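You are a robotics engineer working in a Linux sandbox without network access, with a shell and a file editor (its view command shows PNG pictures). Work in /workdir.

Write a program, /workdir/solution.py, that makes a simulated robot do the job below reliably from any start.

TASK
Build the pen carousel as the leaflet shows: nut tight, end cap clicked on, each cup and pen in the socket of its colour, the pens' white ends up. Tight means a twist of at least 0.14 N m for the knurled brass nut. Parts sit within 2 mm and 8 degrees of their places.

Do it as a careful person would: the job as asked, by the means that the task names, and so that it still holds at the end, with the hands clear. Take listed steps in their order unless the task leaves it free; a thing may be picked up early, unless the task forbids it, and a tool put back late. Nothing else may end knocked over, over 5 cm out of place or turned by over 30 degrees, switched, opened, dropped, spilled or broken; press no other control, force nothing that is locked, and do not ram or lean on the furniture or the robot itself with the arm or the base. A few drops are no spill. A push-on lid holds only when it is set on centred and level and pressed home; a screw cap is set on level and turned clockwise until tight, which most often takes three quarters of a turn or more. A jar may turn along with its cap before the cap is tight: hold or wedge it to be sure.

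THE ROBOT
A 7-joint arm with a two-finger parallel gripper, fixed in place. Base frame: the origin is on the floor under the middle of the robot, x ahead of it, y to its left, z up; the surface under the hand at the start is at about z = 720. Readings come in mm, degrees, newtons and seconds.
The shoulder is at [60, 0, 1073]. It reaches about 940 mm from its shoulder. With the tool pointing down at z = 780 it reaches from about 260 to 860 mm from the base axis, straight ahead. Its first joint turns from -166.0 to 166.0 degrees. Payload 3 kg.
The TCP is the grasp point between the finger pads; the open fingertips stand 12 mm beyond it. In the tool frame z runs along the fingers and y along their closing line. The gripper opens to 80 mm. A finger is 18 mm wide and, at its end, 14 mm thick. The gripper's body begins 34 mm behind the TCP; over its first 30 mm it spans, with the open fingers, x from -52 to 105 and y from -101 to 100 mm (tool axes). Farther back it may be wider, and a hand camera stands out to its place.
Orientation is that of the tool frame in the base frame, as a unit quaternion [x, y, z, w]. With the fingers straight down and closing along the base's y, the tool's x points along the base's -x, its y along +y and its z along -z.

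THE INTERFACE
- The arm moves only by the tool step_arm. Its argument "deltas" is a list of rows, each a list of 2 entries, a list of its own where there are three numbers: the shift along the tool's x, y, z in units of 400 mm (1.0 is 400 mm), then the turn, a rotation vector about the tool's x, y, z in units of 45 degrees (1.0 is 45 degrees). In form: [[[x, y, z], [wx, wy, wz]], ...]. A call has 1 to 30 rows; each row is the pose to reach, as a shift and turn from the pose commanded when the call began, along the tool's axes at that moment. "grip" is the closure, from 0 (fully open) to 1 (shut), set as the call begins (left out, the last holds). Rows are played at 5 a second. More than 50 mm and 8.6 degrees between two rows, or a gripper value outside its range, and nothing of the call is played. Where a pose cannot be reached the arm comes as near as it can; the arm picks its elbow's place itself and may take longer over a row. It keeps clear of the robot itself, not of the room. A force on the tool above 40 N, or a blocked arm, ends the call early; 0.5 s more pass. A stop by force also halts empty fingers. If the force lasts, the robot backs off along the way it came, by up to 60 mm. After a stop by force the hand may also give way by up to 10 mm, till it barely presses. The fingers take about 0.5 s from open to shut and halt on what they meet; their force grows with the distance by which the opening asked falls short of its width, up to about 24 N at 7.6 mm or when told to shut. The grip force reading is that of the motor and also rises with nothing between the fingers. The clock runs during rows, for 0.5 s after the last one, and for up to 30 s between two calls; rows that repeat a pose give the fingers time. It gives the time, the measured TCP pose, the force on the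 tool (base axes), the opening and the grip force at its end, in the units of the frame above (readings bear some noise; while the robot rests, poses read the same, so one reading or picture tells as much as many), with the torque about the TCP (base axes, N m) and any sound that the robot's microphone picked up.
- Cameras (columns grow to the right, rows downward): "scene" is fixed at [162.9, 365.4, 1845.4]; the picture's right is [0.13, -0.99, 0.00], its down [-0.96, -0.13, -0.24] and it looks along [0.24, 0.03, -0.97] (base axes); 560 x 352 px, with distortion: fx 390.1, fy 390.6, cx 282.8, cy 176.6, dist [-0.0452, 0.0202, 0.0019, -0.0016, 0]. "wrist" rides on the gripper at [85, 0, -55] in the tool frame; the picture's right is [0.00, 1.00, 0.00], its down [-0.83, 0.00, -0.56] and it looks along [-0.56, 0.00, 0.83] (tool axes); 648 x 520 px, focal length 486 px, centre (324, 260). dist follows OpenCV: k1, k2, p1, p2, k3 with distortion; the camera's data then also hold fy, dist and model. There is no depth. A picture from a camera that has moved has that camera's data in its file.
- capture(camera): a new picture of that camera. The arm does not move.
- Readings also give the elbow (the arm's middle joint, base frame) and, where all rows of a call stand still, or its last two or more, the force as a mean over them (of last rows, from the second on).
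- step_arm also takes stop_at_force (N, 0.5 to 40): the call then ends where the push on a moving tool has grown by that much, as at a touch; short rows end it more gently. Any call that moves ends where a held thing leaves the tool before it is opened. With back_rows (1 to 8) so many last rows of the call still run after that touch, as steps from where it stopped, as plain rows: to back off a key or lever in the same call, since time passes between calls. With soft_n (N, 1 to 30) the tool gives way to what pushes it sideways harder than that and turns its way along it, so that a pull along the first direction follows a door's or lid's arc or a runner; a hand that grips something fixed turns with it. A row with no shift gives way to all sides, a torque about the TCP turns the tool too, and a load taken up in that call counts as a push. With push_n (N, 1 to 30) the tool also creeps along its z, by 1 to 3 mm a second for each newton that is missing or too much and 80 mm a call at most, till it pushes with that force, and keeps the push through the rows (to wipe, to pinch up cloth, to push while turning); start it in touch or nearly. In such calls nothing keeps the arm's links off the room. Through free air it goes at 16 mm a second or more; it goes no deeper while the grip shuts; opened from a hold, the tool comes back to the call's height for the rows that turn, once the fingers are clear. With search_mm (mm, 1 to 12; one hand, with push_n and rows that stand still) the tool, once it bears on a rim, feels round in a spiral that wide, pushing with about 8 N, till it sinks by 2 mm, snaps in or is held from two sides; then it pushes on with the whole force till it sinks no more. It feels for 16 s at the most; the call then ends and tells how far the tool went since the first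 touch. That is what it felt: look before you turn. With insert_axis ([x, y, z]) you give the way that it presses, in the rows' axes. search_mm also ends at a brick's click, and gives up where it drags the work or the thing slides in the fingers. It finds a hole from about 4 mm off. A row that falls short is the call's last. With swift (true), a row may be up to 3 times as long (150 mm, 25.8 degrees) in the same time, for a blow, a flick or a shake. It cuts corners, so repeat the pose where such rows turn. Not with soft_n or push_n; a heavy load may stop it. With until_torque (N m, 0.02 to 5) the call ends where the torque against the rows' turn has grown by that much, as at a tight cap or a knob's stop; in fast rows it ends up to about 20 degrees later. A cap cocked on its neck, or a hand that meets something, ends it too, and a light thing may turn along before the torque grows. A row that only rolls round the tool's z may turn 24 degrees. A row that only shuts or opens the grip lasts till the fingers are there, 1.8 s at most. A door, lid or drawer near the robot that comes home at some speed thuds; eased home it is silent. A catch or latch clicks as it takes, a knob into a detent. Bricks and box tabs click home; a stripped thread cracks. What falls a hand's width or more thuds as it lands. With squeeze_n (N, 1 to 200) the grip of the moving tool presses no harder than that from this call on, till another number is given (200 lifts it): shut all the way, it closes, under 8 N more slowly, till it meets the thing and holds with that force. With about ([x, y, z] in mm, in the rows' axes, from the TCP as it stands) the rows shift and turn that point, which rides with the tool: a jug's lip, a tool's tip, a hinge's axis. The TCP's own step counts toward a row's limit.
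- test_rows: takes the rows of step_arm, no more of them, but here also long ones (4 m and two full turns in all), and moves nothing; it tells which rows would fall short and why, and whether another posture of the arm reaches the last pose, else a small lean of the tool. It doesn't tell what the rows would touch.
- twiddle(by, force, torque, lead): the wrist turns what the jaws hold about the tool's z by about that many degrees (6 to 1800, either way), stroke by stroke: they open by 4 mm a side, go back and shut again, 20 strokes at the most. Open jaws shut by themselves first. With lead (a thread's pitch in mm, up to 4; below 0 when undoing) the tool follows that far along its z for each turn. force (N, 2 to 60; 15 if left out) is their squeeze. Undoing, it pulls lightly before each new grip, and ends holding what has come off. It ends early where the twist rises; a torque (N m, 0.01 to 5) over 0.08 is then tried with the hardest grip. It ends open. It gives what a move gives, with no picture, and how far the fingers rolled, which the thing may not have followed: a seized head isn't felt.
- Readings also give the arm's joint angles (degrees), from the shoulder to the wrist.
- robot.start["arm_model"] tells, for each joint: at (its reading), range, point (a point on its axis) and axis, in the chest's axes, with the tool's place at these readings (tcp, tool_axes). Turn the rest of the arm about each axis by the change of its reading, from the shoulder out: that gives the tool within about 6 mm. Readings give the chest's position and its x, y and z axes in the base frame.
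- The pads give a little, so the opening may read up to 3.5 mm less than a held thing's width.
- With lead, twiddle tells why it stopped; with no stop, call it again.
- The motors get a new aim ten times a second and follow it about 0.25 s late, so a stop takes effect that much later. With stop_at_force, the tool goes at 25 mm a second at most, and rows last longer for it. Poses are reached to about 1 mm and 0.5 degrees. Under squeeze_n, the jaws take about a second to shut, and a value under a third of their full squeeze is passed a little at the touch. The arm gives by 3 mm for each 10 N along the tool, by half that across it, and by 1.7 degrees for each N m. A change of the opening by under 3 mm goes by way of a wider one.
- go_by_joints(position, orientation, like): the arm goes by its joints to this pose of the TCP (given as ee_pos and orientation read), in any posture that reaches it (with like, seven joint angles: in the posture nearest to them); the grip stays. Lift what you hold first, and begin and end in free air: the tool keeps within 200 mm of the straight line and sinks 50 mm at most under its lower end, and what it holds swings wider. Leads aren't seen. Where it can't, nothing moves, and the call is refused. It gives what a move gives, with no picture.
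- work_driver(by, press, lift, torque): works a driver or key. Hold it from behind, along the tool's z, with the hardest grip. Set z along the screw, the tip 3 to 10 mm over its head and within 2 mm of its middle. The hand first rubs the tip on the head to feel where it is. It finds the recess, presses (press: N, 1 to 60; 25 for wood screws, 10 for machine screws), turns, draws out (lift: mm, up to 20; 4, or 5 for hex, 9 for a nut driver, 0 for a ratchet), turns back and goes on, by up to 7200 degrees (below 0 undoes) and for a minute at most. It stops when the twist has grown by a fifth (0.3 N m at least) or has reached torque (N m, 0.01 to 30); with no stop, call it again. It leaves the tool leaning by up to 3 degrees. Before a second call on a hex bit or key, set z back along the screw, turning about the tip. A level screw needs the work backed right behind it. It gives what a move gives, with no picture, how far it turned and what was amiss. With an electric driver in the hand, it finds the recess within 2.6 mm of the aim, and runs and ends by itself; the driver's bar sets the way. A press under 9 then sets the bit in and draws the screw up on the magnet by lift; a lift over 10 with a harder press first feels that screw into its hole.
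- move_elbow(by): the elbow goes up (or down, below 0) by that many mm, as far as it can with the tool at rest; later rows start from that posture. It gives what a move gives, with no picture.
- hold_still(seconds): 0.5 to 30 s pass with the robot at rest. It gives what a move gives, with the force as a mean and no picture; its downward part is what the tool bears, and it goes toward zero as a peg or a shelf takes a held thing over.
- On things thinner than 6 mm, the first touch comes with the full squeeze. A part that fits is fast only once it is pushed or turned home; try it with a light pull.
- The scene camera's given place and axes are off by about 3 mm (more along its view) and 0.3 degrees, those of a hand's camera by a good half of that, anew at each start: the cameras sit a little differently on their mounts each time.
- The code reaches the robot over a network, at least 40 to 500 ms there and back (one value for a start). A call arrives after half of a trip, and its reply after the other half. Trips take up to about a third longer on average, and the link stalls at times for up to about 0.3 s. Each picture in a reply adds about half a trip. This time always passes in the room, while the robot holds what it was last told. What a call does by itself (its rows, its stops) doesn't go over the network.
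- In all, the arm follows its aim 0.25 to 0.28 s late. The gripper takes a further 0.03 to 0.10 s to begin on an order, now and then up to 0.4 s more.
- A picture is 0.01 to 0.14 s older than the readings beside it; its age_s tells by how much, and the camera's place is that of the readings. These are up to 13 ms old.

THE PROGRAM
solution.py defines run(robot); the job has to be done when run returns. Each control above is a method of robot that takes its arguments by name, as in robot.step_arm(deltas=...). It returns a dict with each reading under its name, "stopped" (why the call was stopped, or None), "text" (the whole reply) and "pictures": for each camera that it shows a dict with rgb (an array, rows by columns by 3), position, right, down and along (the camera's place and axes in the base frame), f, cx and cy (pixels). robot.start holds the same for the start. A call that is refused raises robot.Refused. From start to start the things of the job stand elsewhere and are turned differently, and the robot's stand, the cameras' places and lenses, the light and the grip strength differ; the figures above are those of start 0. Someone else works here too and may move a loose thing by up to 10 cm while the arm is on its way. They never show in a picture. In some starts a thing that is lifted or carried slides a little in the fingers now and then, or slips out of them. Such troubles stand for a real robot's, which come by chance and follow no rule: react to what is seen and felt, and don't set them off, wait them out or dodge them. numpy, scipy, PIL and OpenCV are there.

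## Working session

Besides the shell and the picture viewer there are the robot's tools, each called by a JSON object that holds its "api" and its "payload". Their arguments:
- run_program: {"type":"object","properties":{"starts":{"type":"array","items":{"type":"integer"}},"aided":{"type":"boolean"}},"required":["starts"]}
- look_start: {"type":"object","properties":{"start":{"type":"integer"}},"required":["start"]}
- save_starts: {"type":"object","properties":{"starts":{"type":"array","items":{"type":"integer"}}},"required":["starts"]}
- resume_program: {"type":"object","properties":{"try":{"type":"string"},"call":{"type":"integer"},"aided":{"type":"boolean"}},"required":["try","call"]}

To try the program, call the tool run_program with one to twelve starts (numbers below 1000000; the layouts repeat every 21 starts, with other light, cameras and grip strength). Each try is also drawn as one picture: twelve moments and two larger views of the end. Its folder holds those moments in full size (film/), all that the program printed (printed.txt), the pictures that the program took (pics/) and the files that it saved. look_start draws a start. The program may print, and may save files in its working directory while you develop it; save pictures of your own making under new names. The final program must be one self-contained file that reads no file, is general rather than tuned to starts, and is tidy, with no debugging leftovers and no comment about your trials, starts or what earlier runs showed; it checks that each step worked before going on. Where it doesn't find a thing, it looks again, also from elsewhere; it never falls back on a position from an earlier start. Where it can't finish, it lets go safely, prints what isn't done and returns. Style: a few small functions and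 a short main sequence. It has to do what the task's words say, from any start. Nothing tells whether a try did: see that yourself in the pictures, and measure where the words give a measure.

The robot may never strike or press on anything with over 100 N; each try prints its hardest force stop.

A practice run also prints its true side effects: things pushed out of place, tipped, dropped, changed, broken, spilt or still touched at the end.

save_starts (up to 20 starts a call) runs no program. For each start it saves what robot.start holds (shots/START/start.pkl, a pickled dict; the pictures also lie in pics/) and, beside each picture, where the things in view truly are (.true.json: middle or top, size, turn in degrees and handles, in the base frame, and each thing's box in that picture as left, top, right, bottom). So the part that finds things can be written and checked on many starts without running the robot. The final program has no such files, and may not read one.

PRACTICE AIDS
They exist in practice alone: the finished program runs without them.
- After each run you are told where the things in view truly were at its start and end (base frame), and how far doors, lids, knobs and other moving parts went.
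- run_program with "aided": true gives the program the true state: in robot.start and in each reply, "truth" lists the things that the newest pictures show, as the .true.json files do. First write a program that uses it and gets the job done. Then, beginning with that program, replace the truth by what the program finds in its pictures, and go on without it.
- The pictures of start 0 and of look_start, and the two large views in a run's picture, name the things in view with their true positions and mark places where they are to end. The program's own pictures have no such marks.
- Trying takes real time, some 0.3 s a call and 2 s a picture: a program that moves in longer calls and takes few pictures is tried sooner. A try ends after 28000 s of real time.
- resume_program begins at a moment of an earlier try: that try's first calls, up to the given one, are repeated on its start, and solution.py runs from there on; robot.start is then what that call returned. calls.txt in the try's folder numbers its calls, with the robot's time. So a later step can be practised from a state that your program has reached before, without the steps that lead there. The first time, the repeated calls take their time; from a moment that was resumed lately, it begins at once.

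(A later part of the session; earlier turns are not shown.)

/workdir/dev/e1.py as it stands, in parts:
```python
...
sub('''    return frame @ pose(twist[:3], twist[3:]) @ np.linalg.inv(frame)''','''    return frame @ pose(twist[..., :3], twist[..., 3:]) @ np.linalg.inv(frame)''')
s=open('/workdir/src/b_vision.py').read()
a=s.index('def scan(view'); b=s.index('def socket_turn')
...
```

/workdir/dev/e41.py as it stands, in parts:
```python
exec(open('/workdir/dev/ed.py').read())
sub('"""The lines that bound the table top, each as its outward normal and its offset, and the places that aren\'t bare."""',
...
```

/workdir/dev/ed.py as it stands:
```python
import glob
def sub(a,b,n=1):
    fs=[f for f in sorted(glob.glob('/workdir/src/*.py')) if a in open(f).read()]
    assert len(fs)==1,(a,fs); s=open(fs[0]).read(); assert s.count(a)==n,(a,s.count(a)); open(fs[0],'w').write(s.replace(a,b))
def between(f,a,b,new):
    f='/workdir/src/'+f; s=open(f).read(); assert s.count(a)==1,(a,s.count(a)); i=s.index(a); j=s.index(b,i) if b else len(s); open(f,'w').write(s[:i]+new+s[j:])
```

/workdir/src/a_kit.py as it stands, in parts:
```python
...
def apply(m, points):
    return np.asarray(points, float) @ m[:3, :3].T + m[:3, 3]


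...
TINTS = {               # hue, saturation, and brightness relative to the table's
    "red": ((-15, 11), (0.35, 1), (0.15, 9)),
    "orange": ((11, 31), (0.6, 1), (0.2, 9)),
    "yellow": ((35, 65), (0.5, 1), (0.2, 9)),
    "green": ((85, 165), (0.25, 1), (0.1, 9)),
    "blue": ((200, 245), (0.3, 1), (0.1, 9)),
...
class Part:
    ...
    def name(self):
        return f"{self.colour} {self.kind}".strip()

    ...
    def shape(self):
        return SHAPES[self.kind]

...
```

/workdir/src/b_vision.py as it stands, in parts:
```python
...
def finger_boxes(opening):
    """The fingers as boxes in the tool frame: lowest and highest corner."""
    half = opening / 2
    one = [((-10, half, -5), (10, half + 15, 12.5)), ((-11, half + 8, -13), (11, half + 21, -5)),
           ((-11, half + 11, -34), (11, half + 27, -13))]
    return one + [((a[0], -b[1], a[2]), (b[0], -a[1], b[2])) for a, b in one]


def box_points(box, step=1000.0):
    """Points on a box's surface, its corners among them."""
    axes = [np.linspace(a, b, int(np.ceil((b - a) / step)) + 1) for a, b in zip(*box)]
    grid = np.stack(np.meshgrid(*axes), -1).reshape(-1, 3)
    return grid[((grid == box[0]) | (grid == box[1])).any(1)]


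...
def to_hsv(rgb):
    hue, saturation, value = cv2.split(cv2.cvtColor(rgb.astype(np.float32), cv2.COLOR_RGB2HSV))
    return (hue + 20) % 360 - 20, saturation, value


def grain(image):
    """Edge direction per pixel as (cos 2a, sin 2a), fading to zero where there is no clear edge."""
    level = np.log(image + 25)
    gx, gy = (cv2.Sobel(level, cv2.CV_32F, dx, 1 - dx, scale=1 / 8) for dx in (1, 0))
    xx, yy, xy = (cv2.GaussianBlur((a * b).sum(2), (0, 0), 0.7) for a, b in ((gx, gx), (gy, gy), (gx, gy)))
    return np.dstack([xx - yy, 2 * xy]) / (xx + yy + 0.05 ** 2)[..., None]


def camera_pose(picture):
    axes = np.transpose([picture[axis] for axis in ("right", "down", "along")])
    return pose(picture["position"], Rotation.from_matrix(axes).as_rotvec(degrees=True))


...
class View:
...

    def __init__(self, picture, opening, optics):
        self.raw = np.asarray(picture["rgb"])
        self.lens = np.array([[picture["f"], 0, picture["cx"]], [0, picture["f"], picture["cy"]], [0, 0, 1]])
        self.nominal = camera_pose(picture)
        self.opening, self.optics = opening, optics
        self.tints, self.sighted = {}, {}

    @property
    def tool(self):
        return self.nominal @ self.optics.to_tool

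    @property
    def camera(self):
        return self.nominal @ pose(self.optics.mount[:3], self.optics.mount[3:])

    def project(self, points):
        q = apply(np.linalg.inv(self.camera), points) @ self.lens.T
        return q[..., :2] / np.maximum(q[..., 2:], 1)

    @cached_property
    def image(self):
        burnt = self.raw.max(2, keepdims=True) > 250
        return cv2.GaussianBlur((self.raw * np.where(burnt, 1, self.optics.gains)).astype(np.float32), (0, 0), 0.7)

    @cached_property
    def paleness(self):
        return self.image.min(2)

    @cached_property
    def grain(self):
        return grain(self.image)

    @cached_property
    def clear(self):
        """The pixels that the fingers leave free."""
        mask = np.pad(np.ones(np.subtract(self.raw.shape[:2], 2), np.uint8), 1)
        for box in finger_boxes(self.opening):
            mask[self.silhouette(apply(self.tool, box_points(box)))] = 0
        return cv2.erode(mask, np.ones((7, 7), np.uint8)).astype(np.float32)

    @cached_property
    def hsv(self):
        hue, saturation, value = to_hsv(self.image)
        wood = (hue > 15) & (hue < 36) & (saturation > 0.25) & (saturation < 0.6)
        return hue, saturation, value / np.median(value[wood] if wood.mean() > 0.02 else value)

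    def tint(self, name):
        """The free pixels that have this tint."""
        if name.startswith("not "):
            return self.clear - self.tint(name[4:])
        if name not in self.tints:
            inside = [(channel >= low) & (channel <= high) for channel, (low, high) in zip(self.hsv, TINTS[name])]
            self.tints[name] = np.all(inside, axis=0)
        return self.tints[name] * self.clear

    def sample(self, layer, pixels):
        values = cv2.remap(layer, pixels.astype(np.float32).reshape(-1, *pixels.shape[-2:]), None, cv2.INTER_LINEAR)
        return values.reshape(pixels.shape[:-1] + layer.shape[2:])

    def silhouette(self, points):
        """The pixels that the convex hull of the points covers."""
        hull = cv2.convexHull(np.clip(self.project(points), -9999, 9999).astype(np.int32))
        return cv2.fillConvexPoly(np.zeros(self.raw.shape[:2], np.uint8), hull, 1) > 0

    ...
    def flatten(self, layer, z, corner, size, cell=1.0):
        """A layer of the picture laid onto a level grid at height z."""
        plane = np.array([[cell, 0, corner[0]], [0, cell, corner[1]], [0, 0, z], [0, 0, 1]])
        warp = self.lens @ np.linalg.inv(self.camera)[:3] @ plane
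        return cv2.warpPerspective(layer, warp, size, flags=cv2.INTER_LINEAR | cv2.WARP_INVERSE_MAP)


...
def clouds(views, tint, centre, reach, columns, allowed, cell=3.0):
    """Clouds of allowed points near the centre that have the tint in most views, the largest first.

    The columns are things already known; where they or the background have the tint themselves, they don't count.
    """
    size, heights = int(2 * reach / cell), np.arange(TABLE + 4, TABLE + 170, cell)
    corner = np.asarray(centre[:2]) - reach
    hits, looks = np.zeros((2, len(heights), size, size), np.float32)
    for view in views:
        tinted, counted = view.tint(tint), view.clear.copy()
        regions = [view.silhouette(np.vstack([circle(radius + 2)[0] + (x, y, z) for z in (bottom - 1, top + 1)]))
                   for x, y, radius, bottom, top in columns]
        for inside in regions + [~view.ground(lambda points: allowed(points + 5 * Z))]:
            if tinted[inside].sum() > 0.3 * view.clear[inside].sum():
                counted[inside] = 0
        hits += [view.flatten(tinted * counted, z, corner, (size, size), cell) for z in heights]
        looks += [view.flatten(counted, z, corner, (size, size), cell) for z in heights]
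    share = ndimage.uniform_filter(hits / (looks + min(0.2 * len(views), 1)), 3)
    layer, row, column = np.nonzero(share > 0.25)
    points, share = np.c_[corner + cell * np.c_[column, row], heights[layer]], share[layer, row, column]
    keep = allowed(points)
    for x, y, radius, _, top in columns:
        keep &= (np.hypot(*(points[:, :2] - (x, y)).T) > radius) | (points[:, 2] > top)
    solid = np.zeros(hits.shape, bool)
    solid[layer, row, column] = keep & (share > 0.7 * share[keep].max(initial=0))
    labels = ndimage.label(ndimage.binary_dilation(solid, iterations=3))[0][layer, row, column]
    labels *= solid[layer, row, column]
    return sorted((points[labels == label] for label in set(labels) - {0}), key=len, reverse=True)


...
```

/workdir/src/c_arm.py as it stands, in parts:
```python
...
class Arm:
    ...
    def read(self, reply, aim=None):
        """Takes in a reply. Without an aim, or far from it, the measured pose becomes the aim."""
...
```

{"api": "run_program", "payload": {"starts": [105,127,149,171,193,215,237,259,281,303,325,347]}}

```text
start 105: the program ran to its end; ended at 972 s after 541 calls; force stops 0; side effects: none; picture: runs/027_start105/film.png
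truly, at the start (base frame, mm): carousel foot middle [414.0, 559.0, 784.0], turned -44.0 degrees; sealed bearing middle [257.0, 467.0, 725.0], turned 38.0 degrees; carousel turntable middle [272.0, 718.0, 754.0], turned -25.0 degrees; wooden sleeve middle [508.0, 337.0, 743.0], turned 123.0 degrees; pen ring middle [378.0, 369.0, 728.0], turned -91.0 degrees; nylon collar middle [753.0, 334.0, 724.0], turned -29.0 degrees; red clip cup middle [446.0, 248.0, 741.0], turned -127.0 degrees; red felt pen middle [643.0, 384.0, 795.0], turned -34.0 degrees; orange clip cup middle [100.0, 645.0, 741.0], turned 124.0 degrees; orange felt pen middle [575.0, 369.0, 795.0], turned -34.0 degrees; yellow clip cup middle [102.0, 798.0, 741.0], turned -165.0 degrees; yellow felt pen middle [615.0, 343.0, 795.0], turned -34.0 degrees; green clip cup middle [673.0, 175.0, 741.0], turned -146.0 degrees; green felt pen middle [671.0, 425.0, 795.0], turned -34.0 degrees; blue clip cup middle [180.0, 554.0, 741.0], turned 29.0 degrees; blue felt pen middle [603.0, 411.0, 795.0], turned -34.0 degrees
truly, at the end (base frame, mm): carousel turntable middle [415.0, 558.0, 778.0], turned -38.0 degrees; pen ring middle [414.0, 559.0, 804.0], turned -99.0 degrees; nylon collar middle [414.0, 558.0, 816.0], turned 1.0 degrees; red clip cup middle [372.0, 503.0, 771.0], turned -98.0 degrees; red felt pen middle [394.0, 532.0, 817.0], turned -13.0 degrees; orange clip cup middle [441.0, 493.0, 771.0], turned 161.0 degrees; orange felt pen middle [427.0, 528.0, 817.0], turned -72.0 degrees; yellow clip cup middle [484.0, 549.0, 771.0], turned -67.0 degrees; yellow felt pen middle [447.0, 554.0, 817.0], turned -49.0 degrees; green clip cup middle [458.0, 613.0, 771.0], turned 19.0 degrees;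 green felt pen middle [435.0, 584.0, 817.0], turned 41.0 degrees; blue clip cup middle [388.0, 622.0, 771.0], turned -167.0 degrees; blue felt pen middle [402.0, 589.0, 817.0], turned 46.0 degrees; purple clip cup middle [346.0, 568.0, 771.0], turned -85.0 degrees; purple felt pen middle [382.0, 563.0, 817.0], turned -12.0 degrees; knurled brass nut middle [414.0, 559.0, 829.0], turned 99.0 degrees
blue pen: it won't go into its place
The carousel is built.
calls 541 clock 972.4 cpu 102

start 127: the program ran to its end; ended at 1099 s after 543 calls; force stops 0; side effects: none; picture: runs/027_start127/film.png
truly, at the start (base frame, mm): carousel foot middle [439.0, 506.0, 784.0], turned -43.0 degrees; sealed bearing middle [385.0, 382.0, 725.0], turned -50.0 degrees; carousel turntable middle [244.0, 611.0, 754.0], turned -30.0 degrees; wooden sleeve middle [435.0, 187.0, 743.0], turned -31.0 degrees; pen ring middle [546.0, 415.0, 728.0], turned 138.0 degrees; nylon collar middle [676.0, 255.0, 724.0], turned -42.0 degrees; red clip cup middle [499.0, 253.0, 741.0], turned -106.0 degrees; red felt pen middle [621.0, 297.0, 795.0], turned -47.0 degrees; orange clip cup middle [146.0, 454.0, 741.0], turned 153.0 degrees; orange felt pen middle [552.0, 297.0, 795.0], turned -47.0 degrees; yellow clip cup middle [189.0, 815.0, 741.0], turned -131.0 degrees; yellow felt pen middle [585.0, 262.0, 795.0], turned -47.0 degrees; green clip cup middle [523.0, 169.0, 741.0], turned 147.0 degrees; green felt pen middle [657.0, 331.0, 795.0], turned -47.0 degrees; blue clip cup middle [291.0, 352.0, 741.0], turned -68.0 degrees; blue felt pen middle [588.0, 331.0, 795.0], turned -47.0 degrees
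truly, at the end (base frame, mm): carousel turntable middle [439.0, 505.0, 778.0], turned -51.0 degrees; pen ring middle [439.0, 504.0, 804.0], turned 129.0 degrees; nylon collar middle [439.0, 505.0, 816.0], turned -11.0 degrees; red clip cup middle [384.0, 461.0, 771.0], turned -112.0 degrees; red felt pen middle [413.0, 483.0, 817.0], turned -54.0 degrees; orange clip cup middle [449.0, 436.0, 771.0], turned -176.0 degrees; orange felt pen middle [443.0, 472.0, 817.0], turned -1.0 degrees; yellow clip cup middle [504.0, 480.0, 771.0], turned -40.0 degrees; yellow felt pen middle [469.0, 493.0, 817.0], turned -68.0 degrees; green clip cup middle [493.0, 548.0, 771.0], turned -4.0 degrees; green felt pen middle [464.0, 525.0, 817.0], turned -46.0 degrees; blue clip cup middle [429.0, 574.0, 771.0], turned -14.0 degrees; blue felt pen middle [433.0, 537.0, 817.0], turned 29.0 degrees; purple clip cup middle [373.0, 530.0, 771.0], turned 29.0 degrees; purple felt pen middle [408.0, 517.0, 817.0], turned -31.0 degrees; knurled brass nut middle [439.0, 505.0, 829.0], turned -45.0 degrees
The carousel is built.
calls 543 clock 1099.3 cpu 101

start 149: the program ran to its end; ended at 1224 s after 653 calls; force stops 0; side effects: none; picture: runs/027_start149/film.png
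truly, at the start (base frame, mm): carousel foot middle [554.0, 336.0, 784.0], turned -44.0 degrees; sealed bearing middle [397.0, 272.0, 725.0], turned -157.0 degrees; carousel turntable middle [408.0, 491.0, 754.0], turned -33.0 degrees; wooden sleeve middle [246.0, 424.0, 743.0], turned 161.0 degrees; pen ring middle [468.0, 193.0, 728.0], turned 0.0 degrees; nylon collar middle [872.0, 128.0, 724.0], turned -163.0 degrees; red clip cup middle [624.0, 24.0, 741.0], turned 127.0 degrees; red felt pen middle [771.0, 183.0, 795.0], turned -11.0 degrees; orange clip cup middle [369.0, 703.0, 741.0], turned 128.0 degrees; orange felt pen middle [715.0, 144.0, 795.0], turned -11.0 degrees; yellow clip cup middle [171.0, 473.0, 741.0], turned -33.0 degrees; yellow felt pen middle [762.0, 134.0, 795.0], turned -11.0 degrees; green clip cup middle [643.0, 260.0, 741.0], turned 112.0 degrees; green felt pen middle [781.0, 232.0, 795.0], turned -11.0 degrees; blue clip cup middle [310.0, 330.0, 741.0], turned 159.0 degrees; blue felt pen middle [724.0, 193.0, 795.0], turned -11.0 degrees
truly, at the end (base frame, mm): carousel turntable middle [583.0, 397.0, 778.0], turned -55.0 degrees; pen ring middle [583.0, 397.0, 804.0], turned 4.0 degrees; nylon collar middle [583.0, 397.0, 816.0], turned -160.0 degrees; red clip cup middle [526.0, 357.0, 771.0], turned 168.0 degrees; red felt pen middle [556.0, 378.0, 817.0], turned 9.0 degrees; orange clip cup middle [590.0, 327.0, 771.0], turned 132.0 degrees; orange felt pen middle [586.0, 364.0, 817.0], turned 91.0 degrees; yellow clip cup middle [646.0, 367.0, 771.0], turned 55.0 degrees; yellow felt pen middle [613.0, 383.0, 817.0], turned -20.0 degrees; green clip cup middle [641.0, 437.0, 771.0], turned -131.0 degrees; green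 felt pen middle [610.0, 416.0, 817.0], turned 24.0 degrees; blue clip cup middle [578.0, 466.0, 771.0], turned 29.0 degrees; blue felt pen middle [580.0, 429.0, 817.0], turned 77.0 degrees; purple clip cup middle [520.0, 427.0, 771.0], turned 164.0 degrees; purple felt pen middle [553.0, 411.0, 817.0], turned 9.0 degrees; knurled brass nut middle [584.0, 398.0, 829.0], turned 56.0 degrees
bearing: it slipped out of the fingers
nut: it slipped out of the fingers
The carousel is built.
calls 653 clock 1224.2 cpu 140

start 171: the program ran to its end; ended at 927 s after 527 calls; force stops 0; side effects: none; picture: runs/027_start171/film.png
truly, at the start (base frame, mm): carousel foot middle [478.0, 512.0, 784.0], turned -139.0 degrees; sealed bearing middle [424.0, 238.0, 725.0], turned -106.0 degrees; carousel turntable middle [286.0, 655.0, 754.0], turned 146.0 degrees; wooden sleeve middle [587.0, 457.0, 743.0], turned 145.0 degrees; pen ring middle [360.0, 360.0, 728.0], turned -72.0 degrees; nylon collar middle [493.0, 191.0, 724.0], turned 125.0 degrees; red clip cup middle [563.0, 129.0, 741.0], turned -143.0 degrees; red felt pen middle [546.0, 301.0, 795.0], turned -53.0 degrees; orange clip cup middle [147.0, 759.0, 741.0], turned 114.0 degrees; orange felt pen middle [477.0, 309.0, 795.0], turned -53.0 degrees; yellow clip cup middle [27.0, 666.0, 741.0], turned 35.0 degrees; yellow felt pen middle [506.0, 271.0, 795.0], turned -53.0 degrees; green clip cup middle [714.0, 315.0, 741.0], turned -49.0 degrees; green felt pen middle [585.0, 332.0, 795.0], turned -53.0 degrees; blue clip cup middle [162.0, 456.0, 741.0], turned -62.0 degrees; blue felt pen middle [517.0, 339.0, 795.0], turned -53.0 degrees
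truly, at the end (base frame, mm): carousel turntable middle [478.0, 513.0, 778.0], turned 127.0 degrees; pen ring middle [478.0, 513.0, 804.0], turned -54.0 degrees; nylon collar middle [478.0, 513.0, 816.0], turned 157.0 degrees; red clip cup middle [534.0, 555.0, 771.0], turned 6.0 degrees; red felt pen middle [504.0, 532.0, 817.0], turned -46.0 degrees; orange clip cup middle [470.0, 583.0, 771.0], turned -103.0 degrees; orange felt pen middle [474.0, 546.0, 818.0], turned 7.0 degrees; yellow clip cup middle [414.0, 541.0, 771.0], turned -71.0 degrees; yellow felt pen middle [448.0, 526.0, 818.0], turned -83.0 degrees; green clip cup middle [422.0, 471.0, 771.0], turned -27.0 degrees; green felt pen middle [452.0, 492.0, 817.0], turned -46.0 degrees; blue clip cup middle [486.0, 444.0, 771.0], turned 147.0 degrees; blue felt pen middle [482.0, 480.0, 817.0], turned 16.0 degrees; purple clip cup middle [543.0, 485.0, 771.0], turned -152.0 degrees; purple felt pen middle [508.0, 500.0, 817.0], turned -45.0 degrees; knurled brass nut middle [478.0, 512.0, 829.0], turned -88.0 degrees
The carousel is built.
calls 527 clock 927.1 cpu 104

start 193: the program ran to its end; ended at 1090 s after 574 calls; force stops 0; side effects: none; picture: runs/027_start193/film.png
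truly, at the start (base frame, mm): carousel foot middle [575.0, 73.0, 784.0], turned -91.0 degrees; sealed bearing middle [401.0, 330.0, 725.0], turned -164.0 degrees; carousel turntable middle [588.0, 314.0, 754.0], turned -90.0 degrees; wooden sleeve middle [425.0, 45.0, 743.0], turned 131.0 degrees; pen ring middle [438.0, -102.0, 728.0], turned 155.0 degrees; nylon collar middle [839.0, -141.0, 724.0], turned 62.0 degrees; red clip cup middle [608.0, -246.0, 741.0], turned -75.0 degrees; red felt pen middle [619.0, -120.0, 795.0], turned -98.0 degrees; orange clip cup middle [404.0, 502.0, 741.0], turned -144.0 degrees; orange felt pen middle [577.0, -65.0, 795.0], turned -98.0 degrees; yellow clip cup middle [494.0, 458.0, 741.0], turned -69.0 degrees; yellow felt pen middle [570.0, -113.0, 795.0], turned -98.0 degrees; green clip cup middle [499.0, -305.0, 741.0], turned 47.0 degrees; green felt pen middle [669.0, -128.0, 795.0], turned -98.0 degrees; blue felt pen middle [626.0, -73.0, 795.0], turned -98.0 degrees; purple clip cup middle [651.0, 513.0, 741.0], turned -131.0 degrees
truly, at the end (base frame, mm): carousel turntable middle [575.0, 73.0, 778.0], turned -118.0 degrees; pen ring middle [574.0, 73.0, 804.0], turned -177.0 degrees; nylon collar middle [575.0, 73.0, 816.0], turned 72.0 degrees; red clip cup middle [512.0, 106.0, 771.0], turned -66.0 degrees; red felt pen middle [546.0, 89.0, 817.0], turned -112.0 degrees; orange clip cup middle [515.0, 36.0, 771.0], turned -158.0 degrees; orange felt pen middle [547.0, 56.0, 817.0], turned -60.0 degrees; yellow clip cup middle [577.0, 3.0, 771.0], turned -73.0 degrees; yellow felt pen middle [575.0, 41.0, 817.0], turned -149.0 degrees; green clip cup middle [636.0, 40.0, 771.0], turned -115.0 degrees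; green felt pen middle [603.0, 58.0, 817.0], turned -112.0 degrees; blue clip cup middle [634.0, 110.0, 771.0], turned 19.0 degrees; blue felt pen middle [603.0, 90.0, 817.0], turned -51.0 degrees; purple clip cup middle [572.0, 144.0, 771.0], turned 88.0 degrees; purple felt pen middle [573.0, 106.0, 817.0], turned -112.0 degrees; knurled brass nut middle [575.0, 73.0, 829.0], turned -56.0 degrees
red cup: it isn't where it was
The carousel is built.
calls 574 clock 1090.0 cpu 110

start 215: the program ran to its end; ended at 975 s after 529 calls; force stops 0; side effects: none; picture: runs/027_start215/film.png
truly, at the start (base frame, mm): carousel foot middle [560.0, 511.0, 784.0], turned -20.0 degrees; sealed bearing middle [385.0, 481.0, 725.0], turned 142.0 degrees; carousel turntable middle [337.0, 710.0, 754.0], turned -31.0 degrees; wooden sleeve middle [395.0, 377.0, 743.0], turned -160.0 degrees; pen ring middle [777.0, 239.0, 728.0], turned 142.0 degrees; nylon collar middle [627.0, 83.0, 724.0], turned 95.0 degrees; red clip cup middle [686.0, 155.0, 741.0], turned 98.0 degrees; red felt pen middle [718.0, 324.0, 795.0], turned -49.0 degrees; orange clip cup middle [197.0, 577.0, 741.0], turned -36.0 degrees; orange felt pen middle [649.0, 327.0, 795.0], turned -49.0 degrees; yellow clip cup middle [290.0, 468.0, 741.0], turned 44.0 degrees; yellow felt pen middle [681.0, 291.0, 795.0], turned -49.0 degrees; green clip cup middle [518.0, 328.0, 741.0], turned -178.0 degrees; green felt pen middle [756.0, 357.0, 795.0], turned -49.0 degrees; blue clip cup middle [586.0, 275.0, 741.0], turned -63.0 degrees; blue felt pen middle [687.0, 360.0, 795.0], turned -49.0 degrees
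truly, at the end (base frame, mm): carousel turntable middle [559.0, 511.0, 778.0], turned -52.0 degrees; pen ring middle [560.0, 511.0, 804.0], turned -172.0 degrees; nylon collar middle [559.0, 511.0, 816.0], turned 154.0 degrees; red clip cup middle [504.0, 468.0, 771.0], turned 128.0 degrees; red felt pen middle [533.0, 490.0, 817.0], turned -51.0 degrees; orange clip cup middle [569.0, 441.0, 771.0], turned -6.0 degrees; orange felt pen middle [564.0, 478.0, 817.0], turned 3.0 degrees; yellow clip cup middle [624.0, 484.0, 771.0], turned 149.0 degrees; yellow felt pen middle [590.0, 499.0, 817.0], turned -72.0 degrees; green clip cup middle [615.0, 554.0, 771.0], turned -12.0 degrees; green felt pen middle [585.0, 531.0, 817.0], turned 26.0 degrees; blue clip cup middle [550.0, 580.0, 771.0], turned 140.0 degrees; blue felt pen middle [555.0, 544.0, 817.0], turned 34.0 degrees; purple clip cup middle [495.0, 538.0, 771.0], turned 119.0 degrees; purple felt pen middle [529.0, 523.0, 817.0], turned -26.0 degrees; knurled brass nut middle [560.0, 511.0, 829.0], turned -170.0 degrees
The carousel is built.
calls 529 clock 975.4 cpu 102

start 237: the program ran to its end; ended at 1012 s after 575 calls; force stops 0; side effects: none; picture: runs/027_start237/film.png
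truly, at the start (base frame, mm): carousel foot middle [391.0, 366.0, 784.0], turned -44.0 degrees; sealed bearing middle [197.0, 367.0, 725.0], turned -46.0 degrees; carousel turntable middle [291.0, 570.0, 754.0], turned -25.0 degrees; wooden sleeve middle [509.0, 459.0, 743.0], turned 6.0 degrees; pen ring middle [471.0, 126.0, 728.0], turned -113.0 degrees; nylon collar middle [495.0, 317.0, 724.0], turned -70.0 degrees; red clip cup middle [533.0, 10.0, 741.0], turned -128.0 degrees; red felt pen middle [616.0, 248.0, 795.0], turned -27.0 degrees; orange clip cup middle [133.0, 709.0, 741.0], turned 49.0 degrees; orange felt pen middle [551.0, 224.0, 795.0], turned -27.0 degrees; yellow clip cup middle [99.0, 649.0, 741.0], turned -27.0 degrees; yellow felt pen middle [594.0, 203.0, 795.0], turned -27.0 degrees; green clip cup middle [701.0, 118.0, 741.0], turned -11.0 degrees; green felt pen middle [639.0, 292.0, 795.0], turned -27.0 degrees; blue clip cup middle [308.0, 260.0, 741.0], turned 132.0 degrees; blue felt pen middle [573.0, 269.0, 795.0], turned -27.0 degrees
truly, at the end (base frame, mm): carousel turntable middle [391.0, 366.0, 778.0], turned -46.0 degrees; pen ring middle [391.0, 366.0, 804.0], turned -106.0 degrees; nylon collar middle [392.0, 366.0, 816.0], turned 139.0 degrees; red clip cup middle [341.0, 317.0, 771.0], turned -76.0 degrees; red felt pen middle [367.0, 343.0, 817.0], turned -5.0 degrees; orange clip cup middle [408.0, 298.0, 771.0], turned 78.0 degrees; orange felt pen middle [399.0, 334.0, 817.0], turned -79.0 degrees; yellow clip cup middle [458.0, 347.0, 771.0], turned 62.0 degrees; yellow felt pen middle [423.0, 357.0, 817.0], turned -35.0 degrees; green clip cup middle [441.0, 415.0, 771.0], turned 153.0 degrees; green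 felt pen middle [414.0, 389.0, 817.0], turned 32.0 degrees; blue clip cup middle [374.0, 434.0, 771.0], turned 19.0 degrees; blue felt pen middle [384.0, 398.0, 817.0], turned 61.0 degrees; purple clip cup middle [324.0, 385.0, 771.0], turned -122.0 degrees; purple felt pen middle [360.0, 374.0, 817.0], turned -5.0 degrees; knurled brass nut middle [391.0, 366.0, 829.0], turned 63.0 degrees
nut: it isn't where it was
The carousel is built.
calls 575 clock 1012.3 cpu 110

start 259: the program ran to its end; ended at 996 s after 527 calls; force stops 0; side effects: none; picture: runs/027_start259/film.png
truly, at the start (base frame, mm): carousel foot middle [413.0, 392.0, 784.0], turned -27.0 degrees; sealed bearing middle [21.0, 546.0, 725.0], turned -1.0 degrees; carousel turntable middle [250.0, 558.0, 754.0], turned -36.0 degrees; wooden sleeve middle [367.0, 164.0, 743.0], turned 119.0 degrees; pen ring middle [268.0, 307.0, 728.0], turned -151.0 degrees; nylon collar middle [457.0, 111.0, 724.0], turned -160.0 degrees; red clip cup middle [469.0, 190.0, 741.0], turned 24.0 degrees; red felt pen middle [582.0, 273.0, 795.0], turned -39.0 degrees; orange clip cup middle [37.0, 656.0, 741.0], turned 141.0 degrees; orange felt pen middle [513.0, 264.0, 795.0], turned -39.0 degrees; yellow clip cup middle [126.0, 695.0, 741.0], turned -144.0 degrees; yellow felt pen middle [550.0, 234.0, 795.0], turned -39.0 degrees; green clip cup middle [728.0, 265.0, 741.0], turned 110.0 degrees; green felt pen middle [614.0, 312.0, 795.0], turned -39.0 degrees; blue clip cup middle [185.0, 382.0, 741.0], turned 40.0 degrees; blue felt pen middle [545.0, 303.0, 795.0], turned -39.0 degrees
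truly, at the end (base frame, mm): carousel turntable middle [414.0, 392.0, 778.0], turned -58.0 degrees; pen ring middle [414.0, 392.0, 804.0], turned -177.0 degrees; nylon collar middle [414.0, 392.0, 816.0], turned -127.0 degrees; red clip cup middle [354.0, 355.0, 771.0], turned 42.0 degrees; red felt pen middle [385.0, 374.0, 817.0], turned -14.0 degrees; orange clip cup middle [416.0, 323.0, 771.0], turned 151.0 degrees; orange felt pen middle [415.0, 360.0, 817.0], turned 68.0 degrees; yellow clip cup middle [475.0, 360.0, 771.0], turned 112.0 degrees; yellow felt pen middle [442.0, 377.0, 817.0], turned -67.0 degrees; green clip cup middle [473.0, 430.0, 771.0], turned -54.0 degrees; green felt pen middle [442.0, 409.0, 817.0], turned 16.0 degrees; blue clip cup middle [411.0, 463.0, 771.0], turned -168.0 degrees; blue felt pen middle [412.0, 425.0, 817.0], turned 38.0 degrees; purple clip cup middle [352.0, 425.0, 771.0], turned 47.0 degrees; purple felt pen middle [384.0, 407.0, 817.0], turned -30.0 degrees; knurled brass nut middle [414.0, 392.0, 829.0], turned -12.0 degrees
The carousel is built.
calls 527 clock 995.8 cpu 106

start 281: the program ran to its end; ended at 909 s after 529 calls; force stops 0; side effects: none; picture: runs/027_start281/film.png
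truly, at the start (base frame, mm): carousel foot middle [519.0, 454.0, 784.0], turned -51.0 degrees; sealed bearing middle [358.0, 411.0, 725.0], turned 20.0 degrees; carousel turntable middle [304.0, 672.0, 754.0], turned -19.0 degrees; wooden sleeve middle [314.0, 345.0, 743.0], turned -100.0 degrees; pen ring middle [422.0, 307.0, 728.0], turned -35.0 degrees; nylon collar middle [575.0, 349.0, 724.0], turned 58.0 degrees; red clip cup middle [535.0, 135.0, 741.0], turned -175.0 degrees; red felt pen middle [711.0, 295.0, 795.0], turned -22.0 degrees; orange clip cup middle [175.0, 507.0, 741.0], turned 10.0 degrees; orange felt pen middle [648.0, 266.0, 795.0], turned -22.0 degrees; yellow clip cup middle [174.0, 815.0, 741.0], turned -40.0 degrees; yellow felt pen middle [693.0, 248.0, 795.0], turned -22.0 degrees; green clip cup middle [727.0, 169.0, 741.0], turned -153.0 degrees; green felt pen middle [730.0, 342.0, 795.0], turned -22.0 degrees; blue clip cup middle [286.0, 436.0, 741.0], turned -47.0 degrees; blue felt pen middle [667.0, 313.0, 795.0], turned -22.0 degrees
truly, at the end (base frame, mm): carousel turntable middle [518.0, 454.0, 778.0], turned -47.0 degrees; pen ring middle [518.0, 454.0, 804.0], turned -47.0 degrees; nylon collar middle [518.0, 454.0, 816.0], turned 64.0 degrees; red clip cup middle [467.0, 407.0, 771.0], turned -138.0 degrees; red felt pen middle [494.0, 432.0, 817.0], turned 11.0 degrees; orange clip cup middle [534.0, 386.0, 771.0], turned 45.0 degrees; orange felt pen middle [525.0, 422.0, 817.0], turned -83.0 degrees; yellow clip cup middle [585.0, 433.0, 771.0], turned 54.0 degrees; yellow felt pen middle [549.0, 444.0, 817.0], turned -39.0 degrees; green clip cup middle [570.0, 502.0, 771.0], turned 9.0 degrees; green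 felt pen middle [542.0, 477.0, 817.0], turned 29.0 degrees; blue clip cup middle [503.0, 523.0, 771.0], turned -177.0 degrees; blue felt pen middle [511.0, 486.0, 817.0], turned 74.0 degrees; purple clip cup middle [451.0, 475.0, 771.0], turned -18.0 degrees; purple felt pen middle [486.0, 464.0, 817.0], turned -1.0 degrees; knurled brass nut middle [519.0, 454.0, 829.0], turned 114.0 degrees
The carousel is built.
calls 529 clock 909.0 cpu 102

start 303: the program ran to its end; ended at 1071 s after 591 calls; force stops 0; side effects: none; picture: runs/027_start303/film.png
truly, at the start (base frame, mm): carousel foot middle [516.0, 258.0, 784.0], turned -109.0 degrees; sealed bearing middle [371.0, 383.0, 725.0], turned 31.0 degrees; carousel turntable middle [561.0, 491.0, 754.0], turned -88.0 degrees; wooden sleeve middle [392.0, 453.0, 743.0], turned -6.0 degrees; pen ring middle [357.0, 167.0, 728.0], turned -168.0 degrees; nylon collar middle [304.0, 20.0, 724.0], turned 19.0 degrees; red clip cup middle [382.0, -33.0, 741.0], turned -52.0 degrees; red felt pen middle [543.0, -46.0, 795.0], turned -92.0 degrees; orange clip cup middle [321.0, 499.0, 741.0], turned -155.0 degrees; orange felt pen middle [495.0, 3.0, 795.0], turned -92.0 degrees; yellow clip cup middle [342.0, 656.0, 741.0], turned -127.0 degrees; yellow felt pen middle [493.0, -45.0, 795.0], turned -92.0 degrees; green clip cup middle [665.0, -116.0, 741.0], turned 174.0 degrees; green felt pen middle [593.0, -48.0, 795.0], turned -92.0 degrees; blue clip cup middle [586.0, 669.0, 741.0], turned -106.0 degrees; blue felt pen middle [545.0, 1.0, 795.0], turned -92.0 degrees
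truly, at the end (base frame, mm): carousel turntable middle [516.0, 258.0, 778.0], turned -107.0 degrees; pen ring middle [516.0, 258.0, 804.0], turned -167.0 degrees; nylon collar middle [516.0, 258.0, 816.0], turned 41.0 degrees; red clip cup middle [449.0, 277.0, 771.0], turned -53.0 degrees; red felt pen middle [485.0, 267.0, 817.0], turned -11.0 degrees; orange clip cup middle [465.0, 209.0, 771.0], turned -149.0 degrees; orange felt pen middle [492.0, 235.0, 817.0], turned -49.0 degrees; yellow clip cup middle [531.0, 190.0, 771.0], turned -83.0 degrees; yellow felt pen middle [523.0, 226.0, 817.0], turned -138.0 degrees; green clip cup middle [583.0, 237.0, 771.0], turned -1.0 degrees; green felt pen middle [547.0, 248.0, 817.0], turned -101.0 degrees; blue clip cup middle [567.0, 305.0, 771.0], turned 95.0 degrees; blue felt pen middle [540.0, 281.0, 817.0], turned -33.0 degrees; purple clip cup middle [500.0, 326.0, 771.0], turned 88.0 degrees; purple felt pen middle [509.0, 290.0, 817.0], turned -79.0 degrees; knurled brass nut middle [516.0, 258.0, 829.0], turned 78.0 degrees
purple cup: it slipped out of the fingers
The carousel is built.
calls 591 clock 1071.2 cpu 106

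start 325: the program ran to its end; ended at 1119 s after 581 calls; force stops 0; side effects: none; picture: runs/027_start325/film.png
truly, at the start (base frame, mm): carousel foot middle [493.0, 414.0, 784.0], turned -47.0 degrees; sealed bearing middle [141.0, 499.0, 725.0], turned 177.0 degrees; carousel turntable middle [346.0, 566.0, 754.0], turned -37.0 degrees; wooden sleeve middle [339.0, 322.0, 743.0], turned 99.0 degrees; pen ring middle [452.0, 209.0, 728.0], turned 113.0 degrees; nylon collar middle [605.0, 380.0, 724.0], turned 130.0 degrees; red clip cup middle [559.0, 94.0, 741.0], turned 97.0 degrees; red felt pen middle [723.0, 272.0, 795.0], turned -38.0 degrees; orange clip cup middle [208.0, 436.0, 741.0], turned 177.0 degrees; orange felt pen middle [654.0, 262.0, 795.0], turned -38.0 degrees; yellow clip cup middle [69.0, 597.0, 741.0], turned 76.0 degrees; yellow felt pen middle [692.0, 232.0, 795.0], turned -38.0 degrees; green clip cup middle [782.0, 157.0, 741.0], turned -128.0 degrees; green felt pen middle [754.0, 311.0, 795.0], turned -38.0 degrees; blue clip cup middle [284.0, 378.0, 741.0], turned -20.0 degrees; blue felt pen middle [685.0, 301.0, 795.0], turned -38.0 degrees
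truly, at the end (base frame, mm): carousel turntable middle [492.0, 414.0, 778.0], turned -59.0 degrees; pen ring middle [492.0, 414.0, 804.0], turned 121.0 degrees; nylon collar middle [492.0, 414.0, 816.0], turned 130.0 degrees; red clip cup middle [433.0, 378.0, 771.0], turned 128.0 degrees; red felt pen middle [463.0, 397.0, 817.0], turned -14.0 degrees; orange clip cup middle [493.0, 344.0, 771.0], turned -153.0 degrees; orange felt pen middle [492.0, 381.0, 817.0], turned 68.0 degrees; yellow clip cup middle [553.0, 380.0, 771.0], turned 144.0 degrees; yellow felt pen middle [521.0, 398.0, 817.0], turned -59.0 degrees; green clip cup middle [552.0, 450.0, 771.0], turned 91.0 degrees; green felt pen middle [520.0, 431.0, 817.0], turned 16.0 degrees; blue clip cup middle [491.0, 484.0, 771.0], turned 18.0 degrees; blue felt pen middle [491.0, 446.0, 817.0], turned 46.0 degrees; purple clip cup middle [430.0, 448.0, 771.0], turned 101.0 degrees; purple felt pen middle [463.0, 429.0, 817.0], turned -22.0 degrees; knurled brass nut middle [493.0, 414.0, 829.0], turned 178.0 degrees
collar: it isn't where it was
The carousel is built.
calls 581 clock 1118.4 cpu 108

start 347: the program did not end by itself; ended at 42 s after 39 calls; force stops 0; side effects: none; picture: runs/027_start347/film.png
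truly, at the start (base frame, mm): carousel foot middle [523.0, 223.0, 784.0], turned -29.0 degrees; sealed bearing middle [350.0, 183.0, 725.0], turned -96.0 degrees; carousel turntable middle [518.0, 451.0, 754.0], turned -8.0 degrees; wooden sleeve middle [354.0, 75.0, 743.0], turned -69.0 degrees; pen ring middle [425.0, -147.0, 728.0], turned -96.0 degrees; nylon collar middle [535.0, 79.0, 724.0], turned 31.0 degrees; red clip cup middle [338.0, -53.0, 741.0], turned 122.0 degrees; red felt pen middle [550.0, -24.0, 795.0], turned -90.0 degrees; orange clip cup middle [354.0, 557.0, 741.0], turned 139.0 degrees; orange felt pen middle [500.0, 24.0, 795.0], turned -90.0 degrees; yellow clip cup middle [503.0, 654.0, 741.0], turned 38.0 degrees; yellow felt pen middle [500.0, -24.0, 795.0], turned -90.0 degrees; green clip cup middle [726.0, -50.0, 741.0], turned -41.0 degrees; green felt pen middle [600.0, -24.0, 795.0], turned -90.0 degrees; blue clip cup middle [335.0, 318.0, 741.0], turned -50.0 degrees; blue felt pen middle [550.0, 24.0, 795.0], turned -90.0 degrees
truly, at the end (base frame, mm): carousel foot middle [523.0, 223.0, 784.0], turned -29.0 degrees; sealed bearing middle [350.0, 183.0, 725.0], turned -96.0 degrees; carousel turntable middle [518.0, 451.0, 754.0], turned -8.0 degrees; wooden sleeve middle [354.0, 75.0, 743.0], turned -69.0 degrees; pen ring middle [425.0, -147.0, 728.0], turned -96.0 degrees; nylon collar middle [535.0, 79.0, 724.0], turned 31.0 degrees; red clip cup middle [338.0, -53.0, 741.0], turned 122.0 degrees; red felt pen middle [550.0, -24.0, 795.0], turned -90.0 degrees; orange clip cup middle [354.0, 557.0, 741.0], turned 139.0 degrees; orange felt pen middle [500.0, 24.0, 795.0], turned -90.0 degrees; yellow clip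 cup middle [503.0, 654.0, 741.0], turned 38.0 degrees; yellow felt pen middle [500.0, -24.0, 795.0], turned -90.0 degrees; green clip cup middle [726.0, -50.0, 741.0], turned -41.0 degrees; green felt pen middle [600.0, -24.0, 795.0], turned -90.0 degrees; blue clip cup middle [335.0, 318.0, 741.0], turned -50.0 degrees; blue felt pen middle [550.0, 24.0, 795.0], turned -90.0 degrees
```

```bash
cd /workdir; ls runs/027_start347; cat runs/027_start347/printed.txt; tail -5 runs/027_start347/calls.txt; tail -12 runs/027_start347/log.txt | cut -c1-200; ls -la --time-style=full-iso runs/027_start347 runs/027_start325 runs/027_start303 | cut -c24-; ls runs/027_start347/pics | tail -3
```

```text
calls.txt
film
film.png
log.txt
pics
printed.txt
solution.py
35 38.0 s step_arm
36 38.2 s capture
37 38.6 s test_rows
38 41.0 s step_arm
39 41.3 s capture
  28  test None
  29  . step8 {'grip': 0.0} [564.8, 374.3, 1141.6] F[0.2, -0.8, 0.0] w80.0 j20 
  30  PIC
  31  test None
  32  . step8 {'grip': 0.0} [668.6, 158.6, 1142.5] F[0.7, 0.2, -0.3] w80.0 j10 
  33  PIC
  34  test None
  35  . step8 {'grip': 0.0} [684.8, -80.4, 1143.2] F[0.1, 0.4, -0.1] w80.0 j0 
  36  PIC
  37  test None
  38  . step8 {'grip': 0.0} [610.1, -310.2, 1142.7] F[1.1, -0.2, 0.4] w80.0 j-10 
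  39  PIC


nt    4096 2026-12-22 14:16:04.235933962 +0000 .
nt    4096 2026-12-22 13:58:07.455882485 +0000 ..
nt 1281703 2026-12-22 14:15:43.211932957 +0000 calls.pkl
nt   12231 1970-01-01 00:00:00.000000000 +0000 calls.txt
nt    4096 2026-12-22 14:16:04.163933959 +0000 film
nt 1475165 1970-01-01 00:00:00.000000000 +0000 film.png
nt   62593 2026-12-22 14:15:43.200904705 +0000 log.txt
nt   12288 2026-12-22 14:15:37.136465368 +0000 pics
nt      96 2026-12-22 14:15:43.200904705 +0000 printed.txt
nt   98614 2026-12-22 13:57:10.715071984 +0000 solution.py



nt    4096 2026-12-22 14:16:41.575935747 +0000 .
nt    4096 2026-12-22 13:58:07.455882485 +0000 ..
nt 1262163 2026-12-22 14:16:20.775934753 +0000 calls.pkl
nt   12059 1970-01-01 00:00:00.000000000 +0000 calls.txt
nt    4096 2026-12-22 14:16:41.467935742 +0000 film
nt 1533038 1970-01-01 00:00:00.000000000 +0000 film.png
nt   62459 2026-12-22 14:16:20.766728972 +0000 log.txt
nt   12288 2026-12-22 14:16:15.259530236 +0000 pics
nt      84 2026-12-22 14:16:20.766728972 +0000 printed.txt
nt   98614 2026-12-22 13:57:10.578224530 +0000 solution.py



nt    4096 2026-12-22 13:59:24.955886190 +0000 .
nt    4096 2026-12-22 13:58:07.455882485 +0000 ..
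nt     727 1970-01-01 00:00:00.000000000 +0000 calls.txt
nt    4096 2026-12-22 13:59:24.511886169 +0000 film
nt 1220829 1970-01-01 00:00:00.000000000 +0000 film.png
nt    1652 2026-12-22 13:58:25.271883337 +0000 log.txt
nt    4096 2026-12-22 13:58:25.231544902 +0000 pics
nt       0 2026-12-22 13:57:36.499881006 +0000 printed.txt
nt   98614 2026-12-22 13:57:35.955176005 +0000 solution.py
042_wrist.png
045_wrist.json
045_wrist.png
```

```bash
cd /workdir && grep -n "\.hsv\|\.paleness\|\.clear\b\|\.tints\|to_hsv\|grain(" src/[a-y]_*.py | cut -c1-150 && cp -r src src_027 && cat > dev/e42.py <<'E'
exec(open('/workdir/dev/ed.py').read())
between('b_vision.py','    level = np.log(image + 25)','\n\ndef camera_pose','''    xx, yy, xy = np.zeros((3, *image.shape[:2]), np.float32)
    for channel in range(3):
        level = np.log(image[..., channel] + 25)
        gx, gy = (cv2.Sobel(level, cv2.CV_32F, dx, 1 - dx, scale=1 / 8) for dx in (1, 0))
        for a, b, total in ((gx, gx, xx), (gy, gy, yy), (gx, gy, xy)):
            cv2.accumulateProduct(a, b, total)
    del level, gx, gy, a, b
    for total in (xx, yy, xy):
        cv2.GaussianBlur(total, (0, 0), 0.7, total)
    strength = xx + yy + 0.05 ** 2
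    xx -= yy
    return cv2.merge([xx / strength, 2 * xy / strength])
'''.replace("    del level, gx, gy, a, b\n",""))
sub('''        self.tints, self.sighted = {}, {}
''','''        self.sighted = {}
''')
sub('''    @cached_property
    def paleness(self):
        return self.image.min(2)
''','''    @property
    def paleness(self):
        return np.minimum.reduce(cv2.split(self.image))
''')
between('b_vision.py','''    @cached_property
    def clear(self):''','    def sample(self','''    @cached_property
    def free(self):
        """The pixels that the fingers leave free."""
        mask = np.pad(np.ones(np.subtract(self.raw.shape[:2], 2), np.uint8), 1)
        for box in finger_boxes(self.opening):
            mask[self.silhouette(apply(self.tool, box_points(box)))] = 0
        return cv2.erode(mask, np.ones((7, 7), np.uint8))

    @property
    def clear(self):
        """The same as a layer that can be sampled."""
        return self.free.astype(np.float32)

    @cached_property
    def tints(self):
        """The pixels of each tint, packed into bits, since many views are kept at a time."""
        hue, saturation, value = to_hsv(self.image)
        wood = (hue > 15) & (hue < 36) & (saturation > 0.25) & (saturation < 0.6)
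        hsv = cv2.merge([hue, saturation, value / np.median(value[wood] if wood.mean() > 0.02 else value)])
        return {name: np.packbits(cv2.inRange(hsv, *np.transpose(ranges))) for name, ranges in TINTS.items()}

    def tint(self, name):
        """The free pixels that have this tint."""
        if name.startswith("not "):
            return self.clear - self.tint(name[4:])
        return np.unpackbits(self.tints[name], count=self.free.size).reshape(self.free.shape) * self.clear

''')
sub("tinted, counted = view.tint(tint), view.clear.copy()","tinted, counted = view.tint(tint), view.clear")
sub("0.3 * view.clear[inside].sum()","0.3 * view.free[inside].sum()")
sub('''        hits += [view.flatten(tinted * counted, z, corner, (size, size), cell) for z in heights]
        looks += [view.flatten(counted, z, corner, (size, size), cell) for z in heights]
    share = ndimage.uniform_filter(hits / (looks + min(0.2 * len(views), 1)), 3)
''','''        for totals, picture in ((hits, tinted * counted), (looks, counted)):
            for total, z in zip(totals, heights):
                total += view.flatten(picture, z, corner, (size, size), cell)
    looks += min(0.2 * len(views), 1)
    hits /= looks
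    share = ndimage.uniform_filter(hits, 3, looks)
''')
E
python dev/e42.py && OMP_NUM_THREADS=1 python dev/t41.py
```

```text
src/b_vision.py:31:def to_hsv(rgb):
src/b_vision.py:36:def grain(image):
src/b_vision.py:59:        hue, saturation, _ = (channel[0] for channel in to_hsv(pixels[None]))
src/b_vision.py:72:        self.tints, self.sighted = {}, {}
src/b_vision.py:96:    def grain(self):
src/b_vision.py:97:        return grain(self.image)
src/b_vision.py:109:        hue, saturation, value = to_hsv(self.image)
src/b_vision.py:116:            return self.clear - self.tint(name[4:])
src/b_vision.py:117:        if name not in self.tints:
src/b_vision.py:118:            inside = [(channel >= low) & (channel <= high) for channel, (low, high) in zip(self.hsv, TINTS[name])]
src/b_vision.py:119:            self.tints[name] = np.all(inside, axis=0)
src/b_vision.py:120:        return self.tints[name] * self.clear
src/b_vision.py:133:        in_picture = self.sample(self.clear, self.project(points)) > 0.9
src/b_vision.py:177:    cos, sin = cv2.split(cv2.resize(grain(fine), (size, size), interpolation=cv2.INTER_AREA))
src/b_vision.py:217:    looks = sum(view.flatten(view.clear, TABLE + 1, corner, (size, size), cell) for view in views)
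src/b_vision.py:368:                layer = view.paleness if parts[0].shape.bosses else view.image
src/b_vision.py:474:        tinted, counted = view.tint(tint), view.clear.copy()
src/b_vision.py:478:            if tinted[inside].sum() > 0.3 * view.clear[inside].sum():
import anon 49 peak rss 98 cpu 0.3
run anon 75 peak rss 123 cpu 0.3
15
[]
identify anon 178 peak rss 305 cpu 18.2
leaflet anon 178 peak rss 305 cpu 18.4
table anon 178 peak rss 305 cpu 18.5
[0.8792 0.8489 0.9567 0.9394 0.8231 0.8788 0.9038 0.8791 0.8903]
refine anon 198 peak rss 305 cpu 20.6
[7954.731  7342.9807] 382
freed anon 138 peak rss 305 cpu 20.6
18
revise anon 250 peak rss 364 cpu 24.9
[(np.float64(0.5587), array([736.73, -42.28, 729.27])), (np.float64(0.3859), array([582.52, 580.43, 752.29])), (np.float64(0.38), array([813.38, -28.36, 738.86])), (np.float64(0.0481), array([359.33, 348.13, 868.72]))]
guesses anon 257 peak rss 388 cpu 42.3
```

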